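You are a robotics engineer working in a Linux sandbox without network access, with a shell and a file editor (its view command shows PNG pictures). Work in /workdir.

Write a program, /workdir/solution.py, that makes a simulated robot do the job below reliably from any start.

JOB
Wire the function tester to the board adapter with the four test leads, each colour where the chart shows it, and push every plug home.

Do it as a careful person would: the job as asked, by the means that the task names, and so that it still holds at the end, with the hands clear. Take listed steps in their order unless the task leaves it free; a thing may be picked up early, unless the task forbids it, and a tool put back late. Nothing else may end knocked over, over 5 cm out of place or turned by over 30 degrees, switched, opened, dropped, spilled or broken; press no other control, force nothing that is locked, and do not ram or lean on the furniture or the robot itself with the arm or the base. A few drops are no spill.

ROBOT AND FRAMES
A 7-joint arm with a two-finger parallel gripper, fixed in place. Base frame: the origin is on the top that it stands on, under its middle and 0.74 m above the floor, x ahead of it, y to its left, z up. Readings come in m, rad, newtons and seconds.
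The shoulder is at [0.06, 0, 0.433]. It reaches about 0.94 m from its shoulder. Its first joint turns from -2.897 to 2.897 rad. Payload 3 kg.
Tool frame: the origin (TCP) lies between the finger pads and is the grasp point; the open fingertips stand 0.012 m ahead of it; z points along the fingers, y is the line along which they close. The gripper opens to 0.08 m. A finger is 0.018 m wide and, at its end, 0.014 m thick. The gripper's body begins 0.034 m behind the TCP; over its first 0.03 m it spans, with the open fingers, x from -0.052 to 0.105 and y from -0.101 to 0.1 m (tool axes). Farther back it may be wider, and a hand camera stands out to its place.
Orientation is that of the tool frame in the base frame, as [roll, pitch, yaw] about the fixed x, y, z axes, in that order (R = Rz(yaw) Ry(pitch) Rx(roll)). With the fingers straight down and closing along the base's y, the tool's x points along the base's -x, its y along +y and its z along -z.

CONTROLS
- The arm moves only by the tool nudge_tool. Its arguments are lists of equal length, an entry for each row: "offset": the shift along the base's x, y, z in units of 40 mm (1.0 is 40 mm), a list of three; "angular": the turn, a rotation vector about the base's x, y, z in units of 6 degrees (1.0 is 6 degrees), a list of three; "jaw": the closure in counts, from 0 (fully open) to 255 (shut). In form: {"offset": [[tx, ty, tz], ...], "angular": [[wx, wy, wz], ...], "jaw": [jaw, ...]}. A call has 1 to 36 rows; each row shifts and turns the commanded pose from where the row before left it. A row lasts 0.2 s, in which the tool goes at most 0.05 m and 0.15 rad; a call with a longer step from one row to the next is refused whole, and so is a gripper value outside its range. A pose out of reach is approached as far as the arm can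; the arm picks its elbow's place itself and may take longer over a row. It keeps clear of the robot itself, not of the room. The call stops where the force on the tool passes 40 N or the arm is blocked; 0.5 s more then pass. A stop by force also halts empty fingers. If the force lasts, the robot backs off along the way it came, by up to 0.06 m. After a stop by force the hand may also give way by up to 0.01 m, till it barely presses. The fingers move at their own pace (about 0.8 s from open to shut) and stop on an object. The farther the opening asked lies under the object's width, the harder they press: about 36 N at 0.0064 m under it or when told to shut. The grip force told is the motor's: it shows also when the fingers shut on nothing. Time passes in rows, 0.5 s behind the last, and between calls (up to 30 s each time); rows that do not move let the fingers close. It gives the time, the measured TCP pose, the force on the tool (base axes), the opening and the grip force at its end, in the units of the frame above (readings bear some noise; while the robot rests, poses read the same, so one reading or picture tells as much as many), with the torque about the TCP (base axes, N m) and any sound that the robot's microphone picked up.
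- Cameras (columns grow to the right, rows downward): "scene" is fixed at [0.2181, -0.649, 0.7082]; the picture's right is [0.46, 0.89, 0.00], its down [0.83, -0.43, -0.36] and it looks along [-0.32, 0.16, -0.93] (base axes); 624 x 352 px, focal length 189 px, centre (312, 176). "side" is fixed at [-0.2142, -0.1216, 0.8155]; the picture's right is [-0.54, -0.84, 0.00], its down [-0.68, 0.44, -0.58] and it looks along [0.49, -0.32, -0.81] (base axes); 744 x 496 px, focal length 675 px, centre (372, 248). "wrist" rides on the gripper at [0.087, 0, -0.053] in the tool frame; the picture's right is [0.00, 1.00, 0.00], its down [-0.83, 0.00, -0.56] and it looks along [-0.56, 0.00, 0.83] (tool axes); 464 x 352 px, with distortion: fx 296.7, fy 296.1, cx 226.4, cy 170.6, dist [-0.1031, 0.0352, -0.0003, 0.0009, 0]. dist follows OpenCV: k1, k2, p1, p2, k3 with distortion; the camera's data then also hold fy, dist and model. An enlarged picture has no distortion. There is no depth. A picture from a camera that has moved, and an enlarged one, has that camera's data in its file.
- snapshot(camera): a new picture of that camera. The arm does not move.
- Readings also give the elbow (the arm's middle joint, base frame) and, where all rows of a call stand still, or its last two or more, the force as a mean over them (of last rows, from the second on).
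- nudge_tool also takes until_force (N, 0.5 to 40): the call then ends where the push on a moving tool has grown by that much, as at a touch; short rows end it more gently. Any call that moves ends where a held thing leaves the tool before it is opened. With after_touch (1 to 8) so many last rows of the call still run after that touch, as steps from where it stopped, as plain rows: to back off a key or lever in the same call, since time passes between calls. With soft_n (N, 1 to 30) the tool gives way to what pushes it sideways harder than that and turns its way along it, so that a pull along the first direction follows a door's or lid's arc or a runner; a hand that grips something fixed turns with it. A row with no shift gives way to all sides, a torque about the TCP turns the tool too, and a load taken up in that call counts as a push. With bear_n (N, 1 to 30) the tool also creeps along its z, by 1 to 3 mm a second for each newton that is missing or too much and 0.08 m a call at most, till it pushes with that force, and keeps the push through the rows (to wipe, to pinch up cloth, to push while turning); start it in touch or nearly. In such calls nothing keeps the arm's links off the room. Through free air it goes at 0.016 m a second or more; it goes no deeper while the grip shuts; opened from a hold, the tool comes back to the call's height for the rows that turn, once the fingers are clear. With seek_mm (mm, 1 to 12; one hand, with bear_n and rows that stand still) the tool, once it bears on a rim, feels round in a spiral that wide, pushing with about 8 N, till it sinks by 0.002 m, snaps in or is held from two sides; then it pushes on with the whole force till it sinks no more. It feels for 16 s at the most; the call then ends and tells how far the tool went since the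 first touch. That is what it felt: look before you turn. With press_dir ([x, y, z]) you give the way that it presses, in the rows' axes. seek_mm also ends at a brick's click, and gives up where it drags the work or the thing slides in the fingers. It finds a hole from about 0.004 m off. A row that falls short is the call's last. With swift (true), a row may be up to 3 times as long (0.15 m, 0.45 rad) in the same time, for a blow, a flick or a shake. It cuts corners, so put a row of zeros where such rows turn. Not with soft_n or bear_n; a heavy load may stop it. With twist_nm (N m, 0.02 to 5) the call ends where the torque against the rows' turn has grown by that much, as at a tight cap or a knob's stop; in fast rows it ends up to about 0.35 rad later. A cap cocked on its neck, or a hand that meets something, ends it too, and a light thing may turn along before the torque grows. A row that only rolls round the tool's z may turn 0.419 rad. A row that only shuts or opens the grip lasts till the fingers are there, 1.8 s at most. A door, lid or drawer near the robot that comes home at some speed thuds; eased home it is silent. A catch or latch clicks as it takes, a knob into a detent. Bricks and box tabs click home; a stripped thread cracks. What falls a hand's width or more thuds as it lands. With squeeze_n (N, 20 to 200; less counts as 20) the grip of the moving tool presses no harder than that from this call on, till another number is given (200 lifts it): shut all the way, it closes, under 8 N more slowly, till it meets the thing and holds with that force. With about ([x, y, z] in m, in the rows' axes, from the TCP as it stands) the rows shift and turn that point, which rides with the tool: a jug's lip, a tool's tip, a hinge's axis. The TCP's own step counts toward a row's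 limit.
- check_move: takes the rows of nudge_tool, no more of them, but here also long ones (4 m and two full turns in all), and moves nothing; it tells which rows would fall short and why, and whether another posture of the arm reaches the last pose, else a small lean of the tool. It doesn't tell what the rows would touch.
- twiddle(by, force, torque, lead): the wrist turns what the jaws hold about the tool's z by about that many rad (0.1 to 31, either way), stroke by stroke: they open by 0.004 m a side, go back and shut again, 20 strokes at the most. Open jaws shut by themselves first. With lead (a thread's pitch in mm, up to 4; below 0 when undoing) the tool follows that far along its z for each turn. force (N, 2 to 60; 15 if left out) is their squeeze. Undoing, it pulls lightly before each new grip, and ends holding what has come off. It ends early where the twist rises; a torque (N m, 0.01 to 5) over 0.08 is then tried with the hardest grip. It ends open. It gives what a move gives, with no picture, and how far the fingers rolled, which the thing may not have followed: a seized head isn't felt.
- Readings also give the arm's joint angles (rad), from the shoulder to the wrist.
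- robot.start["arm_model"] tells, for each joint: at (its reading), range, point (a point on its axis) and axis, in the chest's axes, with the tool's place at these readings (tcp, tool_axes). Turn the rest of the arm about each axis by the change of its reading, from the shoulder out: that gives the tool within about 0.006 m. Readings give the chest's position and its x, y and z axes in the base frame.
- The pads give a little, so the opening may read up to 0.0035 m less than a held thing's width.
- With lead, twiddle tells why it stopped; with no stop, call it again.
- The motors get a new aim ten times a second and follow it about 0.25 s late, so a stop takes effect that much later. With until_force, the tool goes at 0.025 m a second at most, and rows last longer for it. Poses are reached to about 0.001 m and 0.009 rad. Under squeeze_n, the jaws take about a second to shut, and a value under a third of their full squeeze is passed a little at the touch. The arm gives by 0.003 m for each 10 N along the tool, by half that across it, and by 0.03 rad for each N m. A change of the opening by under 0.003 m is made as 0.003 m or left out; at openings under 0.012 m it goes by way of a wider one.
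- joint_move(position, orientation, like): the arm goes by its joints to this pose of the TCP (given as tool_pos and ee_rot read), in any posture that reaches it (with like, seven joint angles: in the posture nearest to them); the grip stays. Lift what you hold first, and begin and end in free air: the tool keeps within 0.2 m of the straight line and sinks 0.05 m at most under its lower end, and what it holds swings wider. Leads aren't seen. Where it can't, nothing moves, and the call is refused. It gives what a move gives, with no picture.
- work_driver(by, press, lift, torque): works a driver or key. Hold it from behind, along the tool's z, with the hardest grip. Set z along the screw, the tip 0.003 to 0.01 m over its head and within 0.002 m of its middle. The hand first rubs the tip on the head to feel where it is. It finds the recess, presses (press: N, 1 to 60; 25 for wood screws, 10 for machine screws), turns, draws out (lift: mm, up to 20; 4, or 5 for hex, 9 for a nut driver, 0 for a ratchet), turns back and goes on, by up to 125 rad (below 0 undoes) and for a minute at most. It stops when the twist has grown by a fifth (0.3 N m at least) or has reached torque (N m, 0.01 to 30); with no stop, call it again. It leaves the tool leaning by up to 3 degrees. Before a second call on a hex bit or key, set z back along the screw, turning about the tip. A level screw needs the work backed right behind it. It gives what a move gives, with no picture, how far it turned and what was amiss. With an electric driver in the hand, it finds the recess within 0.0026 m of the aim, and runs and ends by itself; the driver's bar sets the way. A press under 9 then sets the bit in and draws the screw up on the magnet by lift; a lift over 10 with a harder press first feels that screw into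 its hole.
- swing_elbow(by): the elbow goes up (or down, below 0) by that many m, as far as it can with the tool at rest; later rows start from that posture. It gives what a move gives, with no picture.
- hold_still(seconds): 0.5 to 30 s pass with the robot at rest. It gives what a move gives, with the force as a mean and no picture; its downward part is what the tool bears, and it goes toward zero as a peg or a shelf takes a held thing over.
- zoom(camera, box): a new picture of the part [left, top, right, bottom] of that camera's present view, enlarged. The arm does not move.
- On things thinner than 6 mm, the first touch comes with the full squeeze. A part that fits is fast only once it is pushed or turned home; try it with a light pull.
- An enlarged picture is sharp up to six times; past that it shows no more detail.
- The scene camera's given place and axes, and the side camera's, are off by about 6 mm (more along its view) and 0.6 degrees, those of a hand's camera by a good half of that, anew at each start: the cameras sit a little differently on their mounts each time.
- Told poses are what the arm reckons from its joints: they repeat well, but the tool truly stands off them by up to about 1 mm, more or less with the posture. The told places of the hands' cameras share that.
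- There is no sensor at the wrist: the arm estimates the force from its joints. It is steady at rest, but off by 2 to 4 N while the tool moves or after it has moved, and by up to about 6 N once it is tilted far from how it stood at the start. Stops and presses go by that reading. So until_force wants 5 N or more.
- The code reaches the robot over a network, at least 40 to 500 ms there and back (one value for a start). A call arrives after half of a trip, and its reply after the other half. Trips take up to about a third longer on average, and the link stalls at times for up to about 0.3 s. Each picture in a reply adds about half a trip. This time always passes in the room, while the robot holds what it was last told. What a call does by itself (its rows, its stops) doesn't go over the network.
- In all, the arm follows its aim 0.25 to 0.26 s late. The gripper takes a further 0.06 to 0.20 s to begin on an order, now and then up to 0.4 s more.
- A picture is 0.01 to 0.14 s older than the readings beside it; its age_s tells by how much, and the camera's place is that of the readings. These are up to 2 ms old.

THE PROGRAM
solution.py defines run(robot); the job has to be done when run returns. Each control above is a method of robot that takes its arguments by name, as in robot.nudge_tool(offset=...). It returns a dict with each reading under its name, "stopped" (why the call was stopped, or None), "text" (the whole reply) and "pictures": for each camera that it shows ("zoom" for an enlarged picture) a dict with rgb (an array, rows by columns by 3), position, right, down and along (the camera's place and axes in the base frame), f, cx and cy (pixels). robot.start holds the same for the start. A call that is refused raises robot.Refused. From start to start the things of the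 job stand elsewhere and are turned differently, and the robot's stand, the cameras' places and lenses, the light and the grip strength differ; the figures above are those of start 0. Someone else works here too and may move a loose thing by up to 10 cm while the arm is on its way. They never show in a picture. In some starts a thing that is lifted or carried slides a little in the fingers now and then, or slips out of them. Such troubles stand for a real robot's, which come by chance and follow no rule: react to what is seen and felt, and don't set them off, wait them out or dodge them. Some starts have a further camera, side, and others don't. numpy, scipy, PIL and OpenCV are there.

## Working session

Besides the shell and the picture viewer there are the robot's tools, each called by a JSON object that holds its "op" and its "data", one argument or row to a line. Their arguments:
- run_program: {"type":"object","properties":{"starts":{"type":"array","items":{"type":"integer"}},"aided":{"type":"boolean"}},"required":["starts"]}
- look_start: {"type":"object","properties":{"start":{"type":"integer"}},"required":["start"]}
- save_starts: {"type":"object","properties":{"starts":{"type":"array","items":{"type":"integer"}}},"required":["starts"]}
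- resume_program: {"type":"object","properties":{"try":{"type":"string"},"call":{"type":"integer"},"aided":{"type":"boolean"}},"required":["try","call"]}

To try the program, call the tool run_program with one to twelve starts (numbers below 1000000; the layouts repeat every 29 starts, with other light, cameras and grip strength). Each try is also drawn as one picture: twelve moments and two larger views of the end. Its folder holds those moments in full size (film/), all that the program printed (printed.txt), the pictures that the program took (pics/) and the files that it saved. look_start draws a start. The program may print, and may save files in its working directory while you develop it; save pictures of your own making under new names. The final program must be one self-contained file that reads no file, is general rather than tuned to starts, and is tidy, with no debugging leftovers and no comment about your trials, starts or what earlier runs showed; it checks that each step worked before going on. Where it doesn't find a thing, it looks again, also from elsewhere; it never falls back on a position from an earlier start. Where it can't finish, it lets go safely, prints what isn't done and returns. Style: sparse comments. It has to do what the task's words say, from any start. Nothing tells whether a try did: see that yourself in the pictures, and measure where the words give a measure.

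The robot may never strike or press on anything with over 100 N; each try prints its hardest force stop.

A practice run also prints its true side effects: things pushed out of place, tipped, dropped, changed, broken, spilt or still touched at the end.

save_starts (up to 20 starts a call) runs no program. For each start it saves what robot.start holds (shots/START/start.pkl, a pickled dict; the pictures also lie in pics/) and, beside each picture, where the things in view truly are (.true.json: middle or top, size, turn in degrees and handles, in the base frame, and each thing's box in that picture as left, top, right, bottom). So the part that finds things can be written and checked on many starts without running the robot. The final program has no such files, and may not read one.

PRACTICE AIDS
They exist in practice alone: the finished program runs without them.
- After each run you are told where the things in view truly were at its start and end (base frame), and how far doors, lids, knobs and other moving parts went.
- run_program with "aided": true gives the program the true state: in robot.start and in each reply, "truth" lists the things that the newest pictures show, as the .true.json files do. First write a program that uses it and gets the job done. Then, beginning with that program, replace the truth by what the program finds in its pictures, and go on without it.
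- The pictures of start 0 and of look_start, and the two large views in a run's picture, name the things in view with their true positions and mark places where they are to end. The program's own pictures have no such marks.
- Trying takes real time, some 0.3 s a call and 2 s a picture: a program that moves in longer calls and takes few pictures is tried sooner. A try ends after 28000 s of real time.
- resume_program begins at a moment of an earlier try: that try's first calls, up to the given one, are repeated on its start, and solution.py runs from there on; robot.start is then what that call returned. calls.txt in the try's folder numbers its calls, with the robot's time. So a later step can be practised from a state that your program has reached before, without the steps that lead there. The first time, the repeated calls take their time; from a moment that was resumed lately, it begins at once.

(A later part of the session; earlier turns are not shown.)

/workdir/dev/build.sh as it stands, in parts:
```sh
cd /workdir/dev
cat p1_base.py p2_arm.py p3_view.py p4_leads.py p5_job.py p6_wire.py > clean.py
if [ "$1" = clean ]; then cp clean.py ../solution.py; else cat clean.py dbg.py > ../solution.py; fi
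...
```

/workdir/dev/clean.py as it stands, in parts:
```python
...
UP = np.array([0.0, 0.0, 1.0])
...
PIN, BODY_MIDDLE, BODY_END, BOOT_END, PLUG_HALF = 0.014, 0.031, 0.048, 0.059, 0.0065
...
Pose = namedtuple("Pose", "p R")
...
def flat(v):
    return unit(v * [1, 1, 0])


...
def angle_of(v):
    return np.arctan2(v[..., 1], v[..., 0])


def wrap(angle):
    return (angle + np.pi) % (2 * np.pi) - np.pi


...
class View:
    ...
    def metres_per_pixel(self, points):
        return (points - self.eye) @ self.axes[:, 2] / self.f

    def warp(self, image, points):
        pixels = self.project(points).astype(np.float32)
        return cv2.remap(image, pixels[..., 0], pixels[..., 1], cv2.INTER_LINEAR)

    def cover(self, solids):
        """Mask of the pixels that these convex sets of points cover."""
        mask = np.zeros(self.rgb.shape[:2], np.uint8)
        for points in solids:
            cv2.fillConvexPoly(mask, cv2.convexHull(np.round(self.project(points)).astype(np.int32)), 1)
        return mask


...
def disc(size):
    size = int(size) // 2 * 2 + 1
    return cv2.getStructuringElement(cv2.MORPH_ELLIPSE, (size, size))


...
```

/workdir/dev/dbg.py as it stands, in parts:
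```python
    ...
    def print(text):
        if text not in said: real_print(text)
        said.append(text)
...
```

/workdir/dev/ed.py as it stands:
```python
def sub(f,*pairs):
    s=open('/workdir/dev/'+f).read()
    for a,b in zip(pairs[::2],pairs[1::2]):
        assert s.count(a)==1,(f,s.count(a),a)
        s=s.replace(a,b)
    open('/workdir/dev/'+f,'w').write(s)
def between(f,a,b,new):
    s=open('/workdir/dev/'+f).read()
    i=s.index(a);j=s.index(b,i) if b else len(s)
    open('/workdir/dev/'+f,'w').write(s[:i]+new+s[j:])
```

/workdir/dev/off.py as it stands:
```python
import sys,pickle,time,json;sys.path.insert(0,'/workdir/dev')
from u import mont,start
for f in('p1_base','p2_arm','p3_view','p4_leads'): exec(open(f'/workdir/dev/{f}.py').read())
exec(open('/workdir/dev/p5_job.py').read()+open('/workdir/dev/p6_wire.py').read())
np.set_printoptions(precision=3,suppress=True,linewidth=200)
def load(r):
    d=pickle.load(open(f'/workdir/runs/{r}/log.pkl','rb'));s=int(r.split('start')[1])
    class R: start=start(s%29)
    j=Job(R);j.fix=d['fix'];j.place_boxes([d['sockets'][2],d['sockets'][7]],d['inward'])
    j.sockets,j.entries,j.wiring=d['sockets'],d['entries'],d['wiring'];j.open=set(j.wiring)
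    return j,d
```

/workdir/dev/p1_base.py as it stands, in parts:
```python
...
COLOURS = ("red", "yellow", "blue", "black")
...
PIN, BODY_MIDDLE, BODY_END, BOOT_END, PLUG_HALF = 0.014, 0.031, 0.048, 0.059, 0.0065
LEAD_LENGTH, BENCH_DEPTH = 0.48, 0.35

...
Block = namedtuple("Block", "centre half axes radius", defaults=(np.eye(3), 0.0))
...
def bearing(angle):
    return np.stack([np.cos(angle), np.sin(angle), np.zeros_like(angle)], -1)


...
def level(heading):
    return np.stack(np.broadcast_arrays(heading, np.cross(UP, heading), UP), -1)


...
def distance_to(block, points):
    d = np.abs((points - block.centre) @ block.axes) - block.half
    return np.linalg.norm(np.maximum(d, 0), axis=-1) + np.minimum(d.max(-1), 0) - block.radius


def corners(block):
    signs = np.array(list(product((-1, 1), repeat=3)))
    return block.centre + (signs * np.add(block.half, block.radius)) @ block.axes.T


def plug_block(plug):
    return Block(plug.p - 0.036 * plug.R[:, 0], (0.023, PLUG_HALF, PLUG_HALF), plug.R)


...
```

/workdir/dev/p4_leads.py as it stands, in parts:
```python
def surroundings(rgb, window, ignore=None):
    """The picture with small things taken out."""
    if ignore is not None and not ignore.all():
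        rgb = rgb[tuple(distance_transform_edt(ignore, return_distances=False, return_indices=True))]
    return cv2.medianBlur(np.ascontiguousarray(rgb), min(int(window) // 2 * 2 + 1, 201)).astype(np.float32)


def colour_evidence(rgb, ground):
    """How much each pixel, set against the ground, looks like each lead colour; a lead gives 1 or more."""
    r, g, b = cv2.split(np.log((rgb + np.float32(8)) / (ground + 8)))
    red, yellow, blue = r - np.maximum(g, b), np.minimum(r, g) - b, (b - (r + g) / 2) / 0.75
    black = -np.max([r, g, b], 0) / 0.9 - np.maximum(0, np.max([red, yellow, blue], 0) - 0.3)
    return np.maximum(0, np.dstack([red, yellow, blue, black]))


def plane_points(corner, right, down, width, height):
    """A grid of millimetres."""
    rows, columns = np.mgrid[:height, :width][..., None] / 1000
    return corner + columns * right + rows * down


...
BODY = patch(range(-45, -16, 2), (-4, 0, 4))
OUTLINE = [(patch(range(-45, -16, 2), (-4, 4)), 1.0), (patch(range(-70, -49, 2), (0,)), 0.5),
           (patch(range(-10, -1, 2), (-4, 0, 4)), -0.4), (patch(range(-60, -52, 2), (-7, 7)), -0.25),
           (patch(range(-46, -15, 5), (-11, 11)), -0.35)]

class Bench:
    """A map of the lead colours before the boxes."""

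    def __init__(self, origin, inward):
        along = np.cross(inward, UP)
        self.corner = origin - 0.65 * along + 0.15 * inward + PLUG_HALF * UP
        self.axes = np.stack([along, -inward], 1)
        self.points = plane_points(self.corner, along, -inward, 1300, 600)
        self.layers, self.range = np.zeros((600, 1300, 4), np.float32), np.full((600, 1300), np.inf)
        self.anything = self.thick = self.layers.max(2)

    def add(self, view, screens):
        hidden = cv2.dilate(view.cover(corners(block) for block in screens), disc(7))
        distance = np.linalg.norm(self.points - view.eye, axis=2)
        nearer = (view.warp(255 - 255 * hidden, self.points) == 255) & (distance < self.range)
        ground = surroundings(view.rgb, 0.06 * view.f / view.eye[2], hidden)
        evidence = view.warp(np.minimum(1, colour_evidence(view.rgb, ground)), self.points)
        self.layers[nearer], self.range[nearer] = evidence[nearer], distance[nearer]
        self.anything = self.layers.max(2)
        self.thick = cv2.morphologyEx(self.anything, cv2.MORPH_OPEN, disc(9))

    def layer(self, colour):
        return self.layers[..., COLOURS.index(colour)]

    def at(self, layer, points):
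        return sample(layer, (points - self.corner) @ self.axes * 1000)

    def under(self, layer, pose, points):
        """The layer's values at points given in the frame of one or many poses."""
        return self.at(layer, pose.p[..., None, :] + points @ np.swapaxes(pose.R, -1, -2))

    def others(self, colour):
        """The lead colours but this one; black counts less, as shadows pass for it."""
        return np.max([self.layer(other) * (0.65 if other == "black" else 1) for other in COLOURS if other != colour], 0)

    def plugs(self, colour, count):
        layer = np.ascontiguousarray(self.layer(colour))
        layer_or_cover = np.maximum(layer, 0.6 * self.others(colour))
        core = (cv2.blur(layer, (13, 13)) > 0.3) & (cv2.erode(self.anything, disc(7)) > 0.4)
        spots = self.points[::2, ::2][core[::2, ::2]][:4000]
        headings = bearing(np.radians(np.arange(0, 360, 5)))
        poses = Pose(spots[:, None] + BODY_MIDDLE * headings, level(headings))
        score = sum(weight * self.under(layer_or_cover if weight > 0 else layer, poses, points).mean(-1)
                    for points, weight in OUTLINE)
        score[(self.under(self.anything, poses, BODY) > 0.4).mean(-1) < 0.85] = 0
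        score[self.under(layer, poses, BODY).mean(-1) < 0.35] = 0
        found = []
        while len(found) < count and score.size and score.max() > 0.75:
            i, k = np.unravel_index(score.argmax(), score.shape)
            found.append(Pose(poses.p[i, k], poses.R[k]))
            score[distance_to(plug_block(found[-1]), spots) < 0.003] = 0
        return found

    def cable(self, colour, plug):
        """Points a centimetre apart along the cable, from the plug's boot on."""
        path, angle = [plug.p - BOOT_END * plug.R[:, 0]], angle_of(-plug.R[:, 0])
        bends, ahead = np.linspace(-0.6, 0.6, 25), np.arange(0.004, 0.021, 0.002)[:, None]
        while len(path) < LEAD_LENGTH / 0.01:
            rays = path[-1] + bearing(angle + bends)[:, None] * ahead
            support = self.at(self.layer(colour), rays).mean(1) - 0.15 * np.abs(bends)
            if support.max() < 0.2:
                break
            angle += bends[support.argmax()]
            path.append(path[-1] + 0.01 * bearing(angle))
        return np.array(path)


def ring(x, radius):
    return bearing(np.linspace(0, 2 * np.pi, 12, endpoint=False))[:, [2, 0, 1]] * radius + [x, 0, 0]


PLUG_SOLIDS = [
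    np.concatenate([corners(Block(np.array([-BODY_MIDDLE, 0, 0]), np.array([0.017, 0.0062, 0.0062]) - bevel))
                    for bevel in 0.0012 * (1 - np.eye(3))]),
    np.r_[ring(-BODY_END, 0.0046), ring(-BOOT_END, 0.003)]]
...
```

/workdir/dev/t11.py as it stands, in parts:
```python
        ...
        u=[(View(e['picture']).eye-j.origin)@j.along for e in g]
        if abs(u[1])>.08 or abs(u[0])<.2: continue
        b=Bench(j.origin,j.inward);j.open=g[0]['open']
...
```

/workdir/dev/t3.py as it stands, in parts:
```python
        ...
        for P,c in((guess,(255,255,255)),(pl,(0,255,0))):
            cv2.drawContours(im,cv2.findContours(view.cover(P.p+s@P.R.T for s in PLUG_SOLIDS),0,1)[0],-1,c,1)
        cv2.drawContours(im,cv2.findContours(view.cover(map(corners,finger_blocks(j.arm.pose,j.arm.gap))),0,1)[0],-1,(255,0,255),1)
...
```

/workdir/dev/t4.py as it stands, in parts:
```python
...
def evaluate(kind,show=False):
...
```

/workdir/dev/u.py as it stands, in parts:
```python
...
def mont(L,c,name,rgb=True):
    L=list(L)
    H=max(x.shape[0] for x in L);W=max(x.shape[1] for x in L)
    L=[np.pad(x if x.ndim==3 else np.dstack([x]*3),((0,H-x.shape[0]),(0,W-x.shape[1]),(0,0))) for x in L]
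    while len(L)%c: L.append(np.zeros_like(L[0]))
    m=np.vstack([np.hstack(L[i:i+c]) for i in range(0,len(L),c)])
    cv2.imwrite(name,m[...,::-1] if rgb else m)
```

```bash
cd /workdir && sed -i 's/if abs(u\[1\])>.08 or abs(u\[0\])<.2: continue/if abs(u[1])>.08 or abs(u[0])<.1: continue/' dev/t11.py && python dev/t11.py | tail -1 && cat > dev/t12.py <<'E'
exec(open('/workdir/dev/off.py').read())
D=pickle.load(open('/workdir/dev/moves.pkl','rb'))
def drawn(chain,shifts,turns,stiff,plugw,power,steps=12,its=6):
    z=chain[:,0]+1j*chain[:,1];links=np.diff(z);l=np.abs(links);n=len(l)
    th=np.tile(np.unwrap(np.angle(links)),(len(shifts),1));sh=shifts[:,0]+1j*shifts[:,1]
    Df=np.diff(np.eye(n),axis=0);drag=np.r_[np.ones(n-2),plugw,plugw];k=np.r_[np.ones(n-2),20]*stiff
    pts=np.tile(z[1:],(len(shifts),1));later=np.maximum.outer(range(n),range(n))
    for t in range(1,steps+1):
        old,bend=pts,th@Df.T;th=th+turns[:,None]/steps*(np.arange(n)==0)
        for it in range(its+1):
            L=l*np.exp(1j*th);pts=z[0]+sh[:,None]*t/steps+L.cumsum(1)
            if it==its: break
            mv=pts-old;w=drag/(np.abs(mv)+.0005);c=th@Df.T-bend*power[0]
            wb=k/(np.abs(c)+.01)**power[1]
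            W=w[:,::-1].cumsum(1)[:,::-1];M=(w*mv)[:,::-1].cumsum(1)[:,::-1]
            H=(L[:,:,None]*L[:,None].conj()).real*W[:,later]+Df.T@(wb[...,None]*Df)
            g=((1j*L).conj()*M).real+(wb*c)@Df
            th[:,1:]-=np.linalg.solve(H[:,1:,1:],g[:,1:,None])[...,0]
    pts=np.c_[z[0]+sh,pts]
    return np.stack([pts.real,pts.imag,0*pts.real+PLUG_HALF],-1)
def resample(P,step=.025):
    s=np.r_[0,np.linalg.norm(np.diff(P,axis=0),axis=1).cumsum()];t=np.linspace(0,s[-1],max(2,int(round(s[-1]/step))+1))
    return np.stack([np.interp(t,s,c) for c in P.T],1)
def predict(o,*par):
    P=[Pose(*q) for q in o['plugs']]
    if o['kind']=='in':
        goal=Pose(*o['goal']);body=resample(np.r_[o['cables'][0][:22],o['cables'][1][:22][::-1]])
        chain=np.r_[[P[0].p-.037*P[0].R[:,0]],body,[P[1].p-.014*P[1].R[:,0]]]
        sh=goal.p-.037*goal.R[:,0]-chain[0];tu=wrap(angle_of(goal.R[:,0])-angle_of(P[0].R[:,0]))
    else:
        chain=np.r_[resample(o['cables'][0][::-1],.02),[P[0].p-.014*P[0].R[:,0]]];sh=o['shift'];tu=0
    c=drawn(chain,sh[None],np.array([tu]),*par)[0]
    mid=(c[-1]*.62+c[-2]*.38);h=flat(c[-1]-c[-2])
    A=[Pose(*q) for q in o['after']];a=min(A,key=lambda q:np.linalg.norm(q.p-.031*q.R[:,0]-mid))
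    e=np.linalg.norm(a.p-.031*a.R[:,0]-mid);ec=0
    if o['acable'] is not None: ec=np.linalg.norm(o['acable'][:34,None]-resample(c,.005),axis=2).min(1).mean()
    return chain,c,a,e,abs(wrap(angle_of(h)-angle_of(a.R[:,0]))),ec
if __name__=='__main__':
  res=[]
  for power in((0,0),(1,1),(1,0),(.8,0),(1,.5)):
    for stiff in(.003,.01,.03,.1,.3,1,3):
        for pw in(1,3,8):
            E=np.array([predict(o,stiff,pw,power)[3:] for o in D]);res.append((np.minimum(E[:,0],.05).mean()+.03*E[:,1].mean()+E[:,2].mean(),power,stiff,pw,E.mean(0)))
  res.sort(key=lambda r:r[0]);np.set_printoptions(precision=4)
  for r in res[:10]: print(r)
  _,power,stiff,pw,_=res[0];T=[]
  for o in D:
    chain,c,a,*_=predict(o,stiff,pw,power);im=np.full((200,300,3),255,np.uint8);O,n=o['frame'];u=np.cross(n,UP)
    px=lambda P:np.round(np.c_[(P-O)@u,-(P-O)@n]*380+[150,25]).astype(np.int32)
    cv2.polylines(im,[px(chain)],False,(170,170,170));cv2.polylines(im,[px(c)],False,(255,0,0))
    if o['acable'] is not None: cv2.polylines(im,[px(o['acable'])],False,(0,160,0))
    cv2.polylines(im,[px(np.array([a.p-.014*a.R[:,0],a.p-.059*a.R[:,0]]))],False,(0,160,0),2);T.append(im)
  mont(T,5,'/workdir/v/m.png')
E
time python dev/t12.py
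```

```text
[('in', '40', 1), ('in', '40', 3), ('in', '40', 5), ('drag', '40', 6), ('drag', '40', 11), ('drag', '40', 13), ('drag', '40', 14), ('drag', '40', 15), ('in', '46', 1), ('in', '46', 3), ('drag', '46', 12), ('in', '417', 1), ('in', '417', 3), ('drag', '417', 5), ('in', '417', 7), ('drag', '417', 9), ('drag', '417', 11), ('drag', '417', 12), ('in', '417', 13), ('in', '10', 1), ('in', '10', 2), ('in', '10', 4), ('in', '10', 5), ('in', '16', 1), ('in', '16', 2), ('in', '16', 3), ('in', '16', 4)]
(np.float64(0.030665292237873516), (1, 0.5), 3, 3, array([0.0141, 0.1767, 0.0113]))
(np.float64(0.030946153771186168), (1, 1), 1, 8, array([0.0146, 0.227 , 0.0095]))
(np.float64(0.03219758445819372), (1, 0.5), 3, 8, array([0.0139, 0.2169, 0.0119]))
(np.float64(0.034015860148543), (1, 0.5), 1, 1, array([0.0132, 0.1809, 0.0158]))
(np.float64(0.034116739355990765), (1, 1), 0.3, 3, array([0.0145, 0.1988, 0.0138]))
(np.float64(0.03507512308818537), (0.8, 0), 3, 3, array([0.0126, 0.2334, 0.0158]))
(np.float64(0.036418790660252914), (1, 1), 0.3, 8, array([0.0155, 0.2498, 0.0142]))
(np.float64(0.03678053438296086), (1, 0), 3, 1, array([0.0129, 0.2268, 0.0174]))
(np.float64(0.03692761018975038), (0.8, 0), 3, 1, array([0.022 , 0.1618, 0.0159]))
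(np.float64(0.03693670212423163), (0.8, 0), 1, 1, array([0.0123, 0.2305, 0.018 ]))
real	0m11.178s
user	0m11.099s
sys	0m0.070s
```

View /workdir/v/m.png

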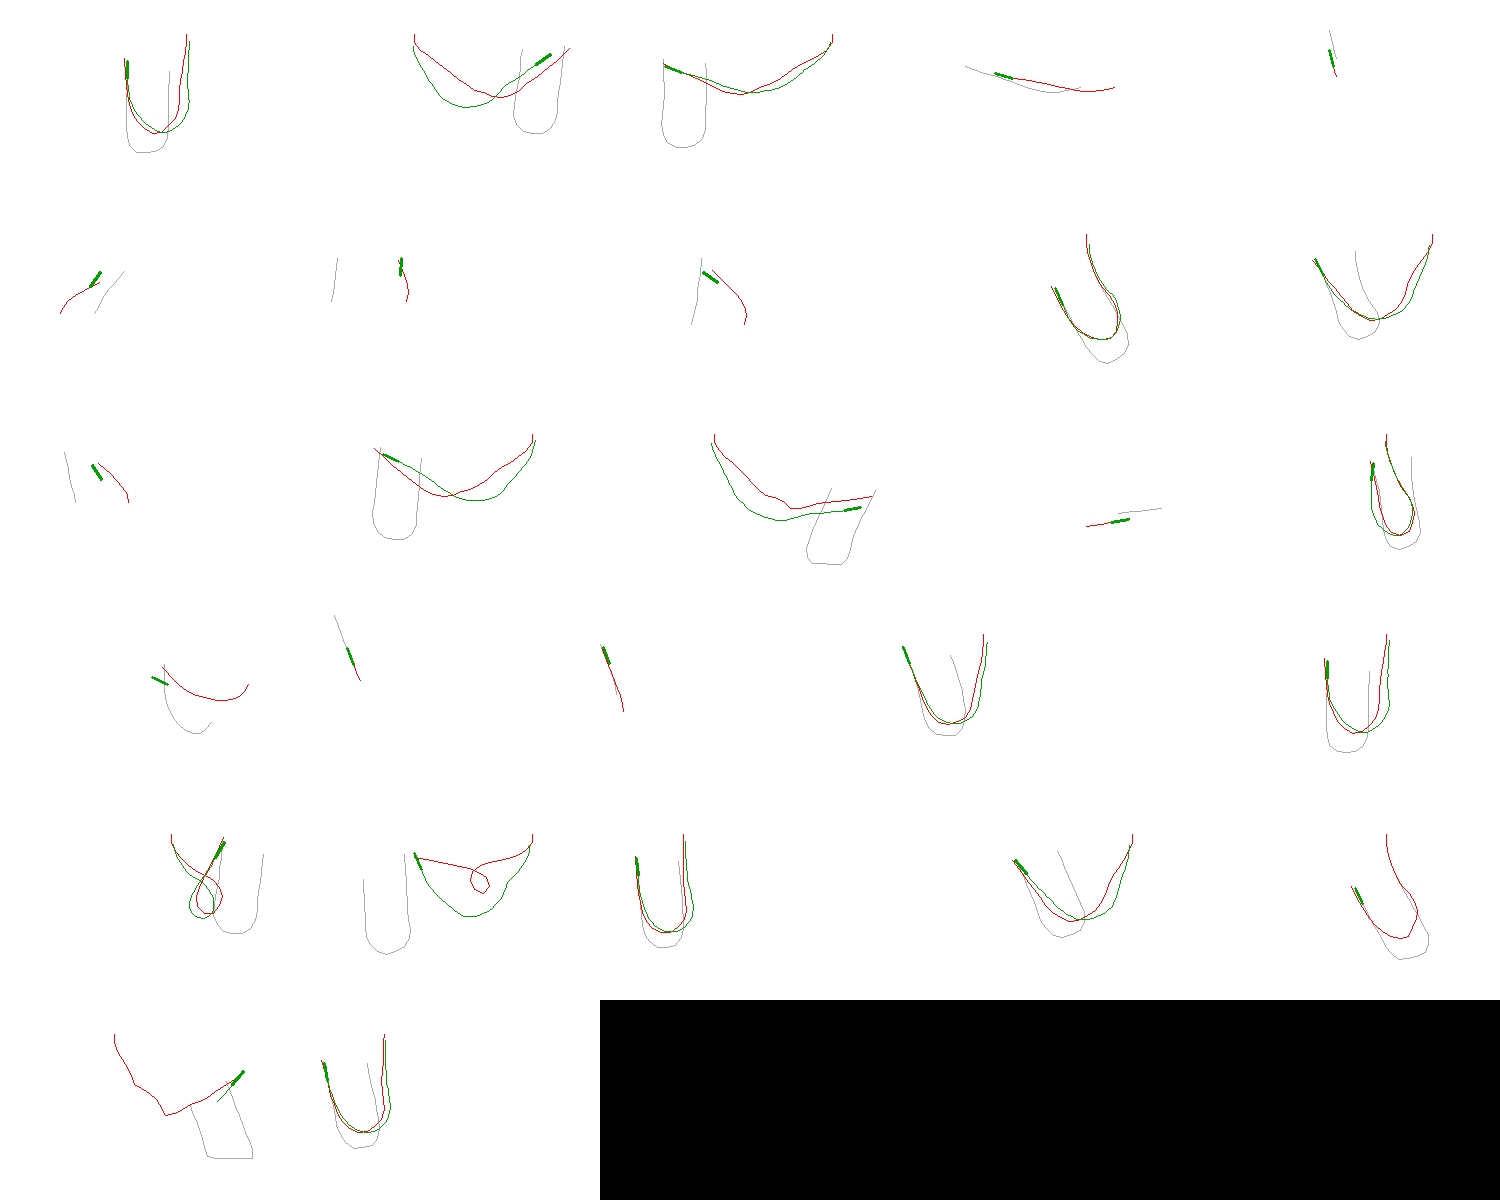

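```bash
cd /workdir/dev && cp p4_leads.py old_p4.py && cp p6_wire.py old_p6.py && python - <<'E'
from ed import *
between('p4_leads.py','def colour_evidence','def plane_points','''def colour_evidence(rgb, ground):
    """How much each pixel, set against the ground, looks like each lead colour; a lead gives 1 or more."""
    r, g, b = cv2.split(np.log((rgb + np.float32(8)) / (ground + 8)))
    red, yellow, blue = r - np.maximum(g, b), np.minimum(r, g) - b, (b - (r + g) / 2) / 0.75
    black = -np.max([r, g, b], 0) / 0.9 - np.maximum(0, np.max([red, yellow, blue], 0) - 0.3)
    # Black with a sheen is no darker than a shadow, but greyer than the bluish mat.
    sheen = (r + g + b < -0.3) & (cv2.dilate(np.maximum(red, yellow), disc(5)) < 0.45)
    return np.maximum(0, np.dstack([red, yellow, blue, black + 4 * sheen * np.clip(r - (g + b) / 2 - 0.02, 0, 0.15)]))


''')
between('p4_leads.py','class Bench','    def layer(','''class Bench:
    """A map of the lead colours before the boxes, in millimetres; `hanging` are those with a plug in a socket."""

    def __init__(self, origin, inward, hanging):
        along = np.cross(inward, UP)
        self.corner = origin - 0.55 * along + 0.15 * inward + PLUG_HALF * UP
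        self.axes, self.hanging = np.stack([along, -inward], 1), hanging
        self.points = plane_points(self.corner, along, -inward, 1100, 600)
        self.layers, self.range = np.zeros((600, 1100, 4), np.float32), np.full((600, 1100), np.inf)
        self.ahead = (origin - self.points) @ inward
        self.anything = self.tall = self.layers.max(2)

    def add(self, view, screens):
        hidden = cv2.dilate(view.cover(corners(block) for block in screens), disc(7))
        distance = np.linalg.norm(self.points - view.eye, axis=2)
        nearer = (view.warp(255 - 255 * hidden, self.points) == 255) & (distance < self.range)
        ground = surroundings(view.rgb, 0.06 * view.f / view.eye[2], hidden)
        evidence = view.warp(np.minimum(1, colour_evidence(view.rgb, ground)), self.points)
        self.layers[nearer], self.range[nearer] = evidence[nearer], distance[nearer]
        self.anything = cv2.morphologyEx(self.layers.max(2), cv2.MORPH_CLOSE, disc(5))
        self.tall = np.max([cv2.morphologyEx(self.anything, cv2.MORPH_OPEN, disc(9)),
                            *(self.layer(colour) * (self.ahead < HANGING) for colour in self.hanging)], 0)

''')
between('p4_leads.py','    def plugs(','    def cable(','''    def plugs(self, colour, count):
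        layer = np.ascontiguousarray(self.layer(colour))
        layer_or_cover = np.maximum(layer, 0.6 * self.others(colour))
        solid = cv2.morphologyEx(self.anything, cv2.MORPH_CLOSE, disc(7))
        core = (cv2.blur(layer, (13, 21)) > 0.15) & (cv2.erode(solid, disc(7)) > 0.4) & (self.ahead < BENCH_DEPTH)
        spots = self.points[::2, ::2][core[::2, ::2]][:4000]
        headings = bearing(np.radians(np.arange(0, 360, 5)))
        poses = Pose(spots[:, None] + BODY_MIDDLE * headings, level(headings))
        score = sum(weight * self.under(layer_or_cover if weight > 0 else layer, poses, points).mean(-1)
                    for points, weight in OUTLINE)
        score[(self.under(solid, poses, BODY) > 0.4).mean(-1) < 0.85] = 0
        score[self.under(layer, poses, BODY).mean(-1) < 0.35] = 0
        found = []
        while len(found) < count and score.size and score.max() > 0.7:
            i, k = np.unravel_index(score.argmax(), score.shape)
            found.append(Pose(poses.p[i, k], poses.R[k]))
            score[distance_to(plug_block(found[-1]), spots) < 0.003] = 0
        return found

''')
between('p4_leads.py','def ring(',None,'''    def clearances(self, colour, piece):
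        """Maps of the distance to anything and to anything tall, once this piece of a lead has gone."""
        pixels = np.round((piece - self.corner) @ self.axes * 1000).astype(np.int32)
        gone = cv2.polylines(np.zeros(self.tall.shape, np.uint8), [pixels], False, 1, 23) > (self.others(colour) > 0.6)
        return [distance_transform_edt((layer < 0.6) | gone) / 1000 for layer in (self.anything, self.tall)]


PLUG_BODY = np.concatenate([corners(Block(np.array([-BODY_MIDDLE, 0, 0]), np.array([0.017, 0.0062, 0.0062]) - bevel))
                            for bevel in 0.0012 * (1 - np.eye(3))])


def fit_plug(view, colour, guess, spread, screens, nearby=()):
    """Fits the silhouette of the plug's body; `spread` is the doubt in its own x, y, z, roll, pitch and yaw.

    Gives the pose and how much of the silhouette shows the plug's colour."""
    hidden, pixel = view.cover(map(corners, screens)), view.metres_per_pixel(plug_block(guess).centre)
    ignore = view.cover(corners(block._replace(radius=0.003)) for block in (*screens, *nearby, plug_block(guess)))
    ground = surroundings(view.rgb, 0.04 / pixel, ignore)
    tint = np.median(ground / (ground.mean(2, keepdims=True) + 1), (0, 1))
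    evidence = colour_evidence(view.rgb, ground.mean(2, keepdims=True) * tint)[..., COLOURS.index(colour)]
    evidence = cv2.morphologyEx(evidence, cv2.MORPH_OPEN, np.ones((1, int(0.0045 / pixel) * 2 + 1)))
    free, spread = np.flatnonzero(spread), np.array(spread, float)

    def moved(x):
        change = np.zeros(6)
        change[free] = x * spread[free]
        R = guess.R @ Rotation.from_rotvec(change[3:]).as_matrix()
        return Pose(guess.p + guess.R @ change[:3] + BODY_MIDDLE * (R[:, 0] - guess.R[:, 0]), R)

    def silhouette(x):
        plug = moved(x)
        return view.cover([plug.p + PLUG_BODY @ plug.R.T])

    def misfit(x):
        return 0.003 * x @ x - np.vdot(weight, silhouette(x)) / expected.sum()

    expected = silhouette(np.zeros(len(free))) > hidden
    if not expected.any():
        return guess, 0.0
    evidence = np.minimum(1, evidence / max(0.7, np.median(evidence[expected])))
    weight = (2 * evidence - 1) * (1 - hidden)
    x = min(np.random.default_rng(0).normal(size=(200, len(free))), key=misfit)
    for size in (1.0, -0.5, 0.2):
        simplex = np.r_[[x], x + size * np.eye(len(x))]
        x = minimize(misfit, x, method="Nelder-Mead", options=dict(initial_simplex=simplex, xatol=0.02, maxfev=200)).x
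    shown = silhouette(x) * (1 - hidden)
    return moved(x), np.vdot(evidence, shown) / max(shown.sum(), 0.3 * expected.sum())


def dragged(chain, shifts, turns):
    """How a lead comes to lie when a hand moves its first link; its last link is a plug.

    `shifts` (step, case, xyz) and `turns` (step, case) count from the start. In each step the lead slides and
    bends as little as it can."""
    points = chain[:, 0] + 1j * chain[:, 1]
    lengths, count = np.abs(np.diff(points)), len(chain) - 1
    start, first = points[0], np.angle(points[1] - points[0])
    angles, points = np.tile(np.unwrap(np.angle(np.diff(points))), (shifts.shape[1], 1)), points[1:]
    friction, stiffness = np.r_[np.ones(count - 2), 4, 4], np.r_[np.ones(count - 2), 20] * 3
    bends, outer = np.diff(np.eye(count), axis=0), np.maximum.outer(range(count), range(count))
    for hand, twist in zip(start + shifts[..., :1] + 1j * shifts[..., 1:2], turns):
        before, bent = points, angles @ bends.T
        angles[:, 0] = first + twist
        for _ in range(6):
            links = lengths * np.exp(1j * angles)
            slid, bending = hand + links.cumsum(1) - before, angles @ bends.T - bent
            grip, resistance = friction / (np.abs(slid) + 0.0005), stiffness / np.sqrt(np.abs(bending) + 0.01)
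            grips, pulls = (np.cumsum(terms[:, ::-1], 1)[:, ::-1] for terms in (grip, grip * slid))
            slope = (links.conj() * pulls).imag + (resistance * bending) @ bends
            curve = ((links[:, :, None] * links[:, None].conj()).real * grips[:, outer]
                     + bends.T @ (resistance[..., None] * bends))
            angles[:, 1:] -= np.linalg.solve(curve[:, 1:, 1:], slope[:, 1:, None])[..., 0]
        points = hand + np.cumsum(lengths * np.exp(1j * angles), 1)
    chains = np.stack([points.real, points.imag, np.full(points.shape, PLUG_HALF)], -1)
    heading = bearing(angles[:, -1])
    return chains, Pose(chains[:, -1] + PIN * heading, level(heading))


def spaced(points, step):
    run = np.r_[0, np.linalg.norm(np.diff(points, axis=0), axis=1).cumsum()]
    marks = np.linspace(0, run[-1], max(2, round(run[-1] / step) + 1))
    return np.stack([np.interp(marks, run, column) for column in points.T], 1)
''')
sub('p4_leads.py','''        return np.array(path)


    def clearances''','''        return np.array(path)

    def clearances''')
sub('p1_base.py','LEAD_LENGTH, BENCH_DEPTH = 0.48, 0.35','# A cable from a socket is off the bench up to HANGING before the boxes.\nLEAD_LENGTH, BENCH_DEPTH, HANGING = 0.48, 0.35, 0.17')
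sub('t3.py','view.cover(P.p+s@P.R.T for s in PLUG_SOLIDS)','view.cover([P.p+PLUG_BODY@P.R.T])')
E
cat t4.py; cd ..; python dev/t3.py 014_start0 014_start17 014_start6 2>&1 | cut -c1-200
```

```text
exec(open('/workdir/dev/off.py').read())
D=[load(r) for r in sys.argv[1:]]
np.set_printoptions(precision=1)
def evaluate(kind,show=False):
  E=[]
  for j,d in D:
    for n,e in enumerate(d['log']):
        if kind not in e['stack'] or 'sight_plug' not in e['stack']: continue
        colour,guess,spread,hw=e['args'];guess=Pose(*guess)
        T=[x for x in e['truth'] or [] if x['name']==colour+' test plug']
        if not T: continue
        x=min(T,key=lambda x:np.linalg.norm(x['centre']-guess.p))
        view=View(e['picture'],e['fix']);j.picture=lambda *a:view;j.arm.pose=Pose(*e['tool']);j.arm.gap=e['gap']
        pl,m=j.sight_plug(colour,guess,spread,hw)
        err=((pl.p-.0295*pl.R[:,0])-x['centre'])@guess.R*1000
        pitch=np.degrees(np.arccos(abs(pl.R[2,0])))-x['tilt'];yaw=(np.degrees(angle_of(pl.R[:,0]))-x['yaw'])%180-90
        E.append([*err,pitch,yaw,m*10])
        if show: print(n,colour,np.array(E[-1]))
  E=np.array(E);print(kind,len(E),'median',np.median(E,0),'std',E.std(0),'maxabs',np.abs(E).max(0),'minmatch',E[:,-1].min())
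if __name__=='__main__':
  for bevel,half,r0 in((.001,.0065,.0045),(.002,.0065,.0045),(.003,.0065,.0045),(.002,.0063,.0045),(.002,.0065,.005)):
    PLUG_SOLIDS[0]=np.concatenate([corners(Block(np.array([-BODY_MIDDLE,0,0]),np.array([.017,half,half])-b)) for b in bevel*(1-np.eye(3))])
    PLUG_SOLIDS[1]=np.r_[ring(-BODY_END, r0), ring(-BOOT_END, 0.003)]
    print(bevel,half,r0);evaluate('in_hand');evaluate('take')
_start0  16 red    m0.92 fit tip [-0.136  1.148 -2.158] pitch  -2.5 | true-nominal [-0.3 -0.8 -0.9] true-fit [-0.2 -1.9  0. ] tilt 61 nom 61 fit 59
_start0  21 red    m0.94 fit tip [ 0.2  1.1 -1.9] pitch  -2.1 | true-nominal [ 0.8 -1.1 -0.8] true-fit [ 0.6 -2.1  0. ] tilt 61 nom 61 fit 59
_start0  26 yellow m0.94 fit tip [ 0.5  0.7 -1.7] pitch  -2.4 | true-nominal [ 0.4 -0.8 -0.3] true-fit [-0.2 -1.6  0.2] tilt 62 nom 62 fit 59
_start0  31 yellow m0.94 fit tip [-0.   1.1 -2.1] pitch  -2.9 | true-nominal [ 0.2 -0.7 -0.5] true-fit [ 0.2 -1.8  0.2] tilt 62 nom 62 fit 59
_start0  36 blue   m0.91 fit tip [ 1.   1.4 -0.3] pitch  -1.4 | true-nominal [-0.4 -0.6  1.7] true-fit [-1.3 -1.9  1.3] tilt 62 nom 61 fit 60
_start0  44 blue   m0.92 fit tip [ 1.8  1.  -3. ] pitch  -9.3 | true-nominal [ 1.7 -1.4  1.9] true-fit [-0.6 -2.4  0.2] tilt 53 nom 61 fit 52
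_start0  49 blue   m0.92 fit tip [ 1.5  1.  -2.9] pitch  -9.4 | true-nominal [ 0.6 -0.6  2.7] true-fit [-1.4 -1.6  0.7] tilt 53 nom 62 fit 52
_start0  54 blue   m0.93 fit tip [ 2.2  1.1 -3.4] pitch  -8.8 | true-nominal [-0.1 -0.5  2. ] true-fit [-2.7 -1.6  0.9] tilt 53 nom 62 fit 53
_start0  59 blue   m0.93 fit tip [ 1.8  1.3 -3.5] pitch  -8.4 | true-nominal [-0.5 -0.   1.7] true-fit [-2.6 -1.3  0.8] tilt 53 nom 61 fit 53
_start0  68 blue   m0.94 fit tip [ 1.8  1.1 -0.8] pitch  -2.3 | true-nominal [ 1.9 -1.   0.1] true-fit [ 0.2 -2.1 -0.3] tilt 61 nom 62 fit 59
_start0  91 black  m0.87 fit tip [ 1.5  0.7 -2.3] pitch  -5.2 | true-nominal [ 6.4 -0.8 -2.2] true-fit [ 4.8 -1.5 -2.6] tilt 62 nom 61 fit 56
start17  16 blue   m0.91 fit tip [ 0.2  0.5 -1. ] pitch  -1.6 | true-nominal [-0.   0.2 -0.1] true-fit [-0.3 -0.3  0.1] tilt 62 nom 61 fit 60
start17  21 blue   m0.94 fit tip [ 0.   0.8 -1. ] pitch  -1.9 | true-nominal [-0.5  0.6 -0. ] true-fit [-0.6 -0.2  0. ] tilt 61 nom 61 fit 59
start17  26 yellow m0.93 fit tip [ 1.1  0.6 -0. ] pitch  -3.7 | true-nominal [-1.2  0.3  2.5] true-fit [-2.4 -0.3  0.7] tilt 59 nom 61 fit 58
start17  39 yellow m0.93 fit tip [ 0.9  0.2 -1.2] pitch  -4.8 | true-nominal [ 1.7 -0.2  1. ] true-fit [ 0.7 -0.4 -0.3] tilt 59 nom 61 fit 56
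start17  46 red    m0.95 fit tip [ 0.2  0.7 -0.7] pitch  -1.3 | true-nominal [-0.6 -0.2 -0.5] true-fit [-0.8 -0.9 -0.4] tilt 62 nom 61 fit 60
start17  58 red    m0.94 fit tip [ 0.   0.6 -0.8] pitch  -1.2 | true-nominal [-1.1 -0.1  0.3] true-fit [-1.1 -0.7  0.5] tilt 61 nom 61 fit 60
start17  69 black  m0.92 fit tip [ 0.2  0.3 -1.9] pitch  -1.8 | true-nominal [-0.8  0.3 -0.7] true-fit [-1.1 -0.   0.3] tilt 62 nom 61 fit 60
start17  74 black  m0.89 fit tip [0.3 0.6 0.4] pitch   0.1 | true-nominal [ 1.2  0.3 -0.5] true-fit [ 0.9 -0.3 -0.9] tilt 65 nom 62 fit 62
_start6  16 red    m0.93 fit tip [ 0.2 -0.1 -0.8] pitch  -1.7 | true-nominal [ 0.4 -0.2  0.2] true-fit [ 0.2 -0.2  0.2] tilt 62 nom 61 fit 60
_start6  21 red    m0.94 fit tip [-0.1  0.2 -0.7] pitch  -1.4 | true-nominal [ 0.8 -0.4  0.1] true-fit [ 0.9 -0.6  0.1] tilt 62 nom 61 fit 60
_start6  28 blue   m0.89 fit tip [ 0.7  0.6 -1.5] pitch  -2.3 | true-nominal [0.3 0.  0.1] true-fit [-0.4 -0.5  0.4] tilt 62 nom 61 fit 59
_start6  33 blue   m0.93 fit tip [ 0.2  0.6 -1.2] pitch  -1.9 | true-nominal [-0.1  0.2 -0.2] true-fit [-0.3 -0.4  0.1] tilt 62 nom 61 fit 59
_start6  44 yellow m0.93 fit tip [ 0.3  0.3 -1.1] pitch  -1.7 | true-nominal [ 0.8  0.3 -0.1] true-fit [0.5 0.  0.1] tilt 62 nom 62 fit 60
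```

```bash
cd /workdir && python - <<'E'
s=open('dev/t4.py').read()
s=s[:s.index("  for bevel,half")]+'''  for bevel,half,L in((.0012,.0062,.017),(.002,.0065,.017),(.0025,.0065,.017),(.002,.0063,.0165),(.002,.0062,.017)):
    PLUG_BODY=np.concatenate([corners(Block(np.array([-BODY_MIDDLE,0,0]),np.array([L,half,half])-b)) for b in bevel*(1-np.eye(3))])
    print(bevel,half,L);evaluate('in_hand');evaluate('take')
'''
open('dev/t4.py','w').write(s)
E
python dev/t4.py 014_start0 014_start17 014_start6 011_start17 011_start6 011_start0
```

```text
0.0012 0.0062 0.017
in_hand 56 median [ 0.2  0.5 -0.1 -2.3 -0.   9.3] std [1.1 0.7 0.6 0.8 0.3 0.2] maxabs [4.8 2.4 2.6 5.8 1.  9.5] minmatch 8.654223763199523
take 64 median [-0.1  0.4 -0.5  0.   0.3  9. ] std [4.  3.  0.5 2.2 3.2 0.3] maxabs [30.5 22.8  2.5  9.  25.2  9.6] minmatch 7.065278618929522
0.002 0.0065 0.017
in_hand 56 median [ 0.6  0.6 -0.3 -1.7 -0.   9.3] std [1.2 0.7 0.6 0.8 0.3 0.2] maxabs [4.5 2.4 2.3 5.4 1.  9.5] minmatch 8.629981415912486
take 64 median [ 0.2  0.3 -0.5  0.   0.4  8.9] std [4.  3.  0.5 2.2 3.1 0.3] maxabs [30.6 23.   2.5  9.  24.6  9.5] minmatch 6.9051398428887
0.0025 0.0065 0.017
in_hand 56 median [-0.1  0.6 -0.1 -0.9 -0.   9.3] std [1.1 0.6 0.6 0.8 0.3 0.1] maxabs [5.  2.3 2.4 4.8 1.  9.5] minmatch 8.6714612432042
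take 64 median [ 0.3  0.4 -0.5  0.   0.3  9. ] std [3.  3.  0.5 2.2 3.3 0.3] maxabs [21.6 22.4  2.5  9.  26.2  9.6] minmatch 7.601421811181907
0.002 0.0063 0.0165
in_hand 56 median [-0.4  0.5  0.  -0.2 -0.   9.3] std [1.2 0.6 0.6 0.8 0.3 0.1] maxabs [4.7 2.3 2.4 4.3 1.  9.5] minmatch 8.718525795776564
take 64 median [ 0.3  0.4 -0.5  0.   0.2  9.1] std [3.1 3.  0.5 2.2 3.4 0.3] maxabs [22.6 22.3  2.5  9.  26.7  9.6] minmatch 7.683585292272939
0.002 0.0062 0.017
in_hand 56 median [-0.5  0.5  0.1 -0.9 -0.   9.3] std [1.3 0.6 0.6 0.8 0.3 0.2] maxabs [4.7 2.2 2.4 4.  1.  9.5] minmatch 8.70025547524244
take 64 median [ 0.2  0.4 -0.5  0.   0.2  9.1] std [3.1 3.  0.5 2.2 3.5 0.3] maxabs [22.3 22.3  2.5  9.  27.3  9.7] minmatch 7.665731888406114
```

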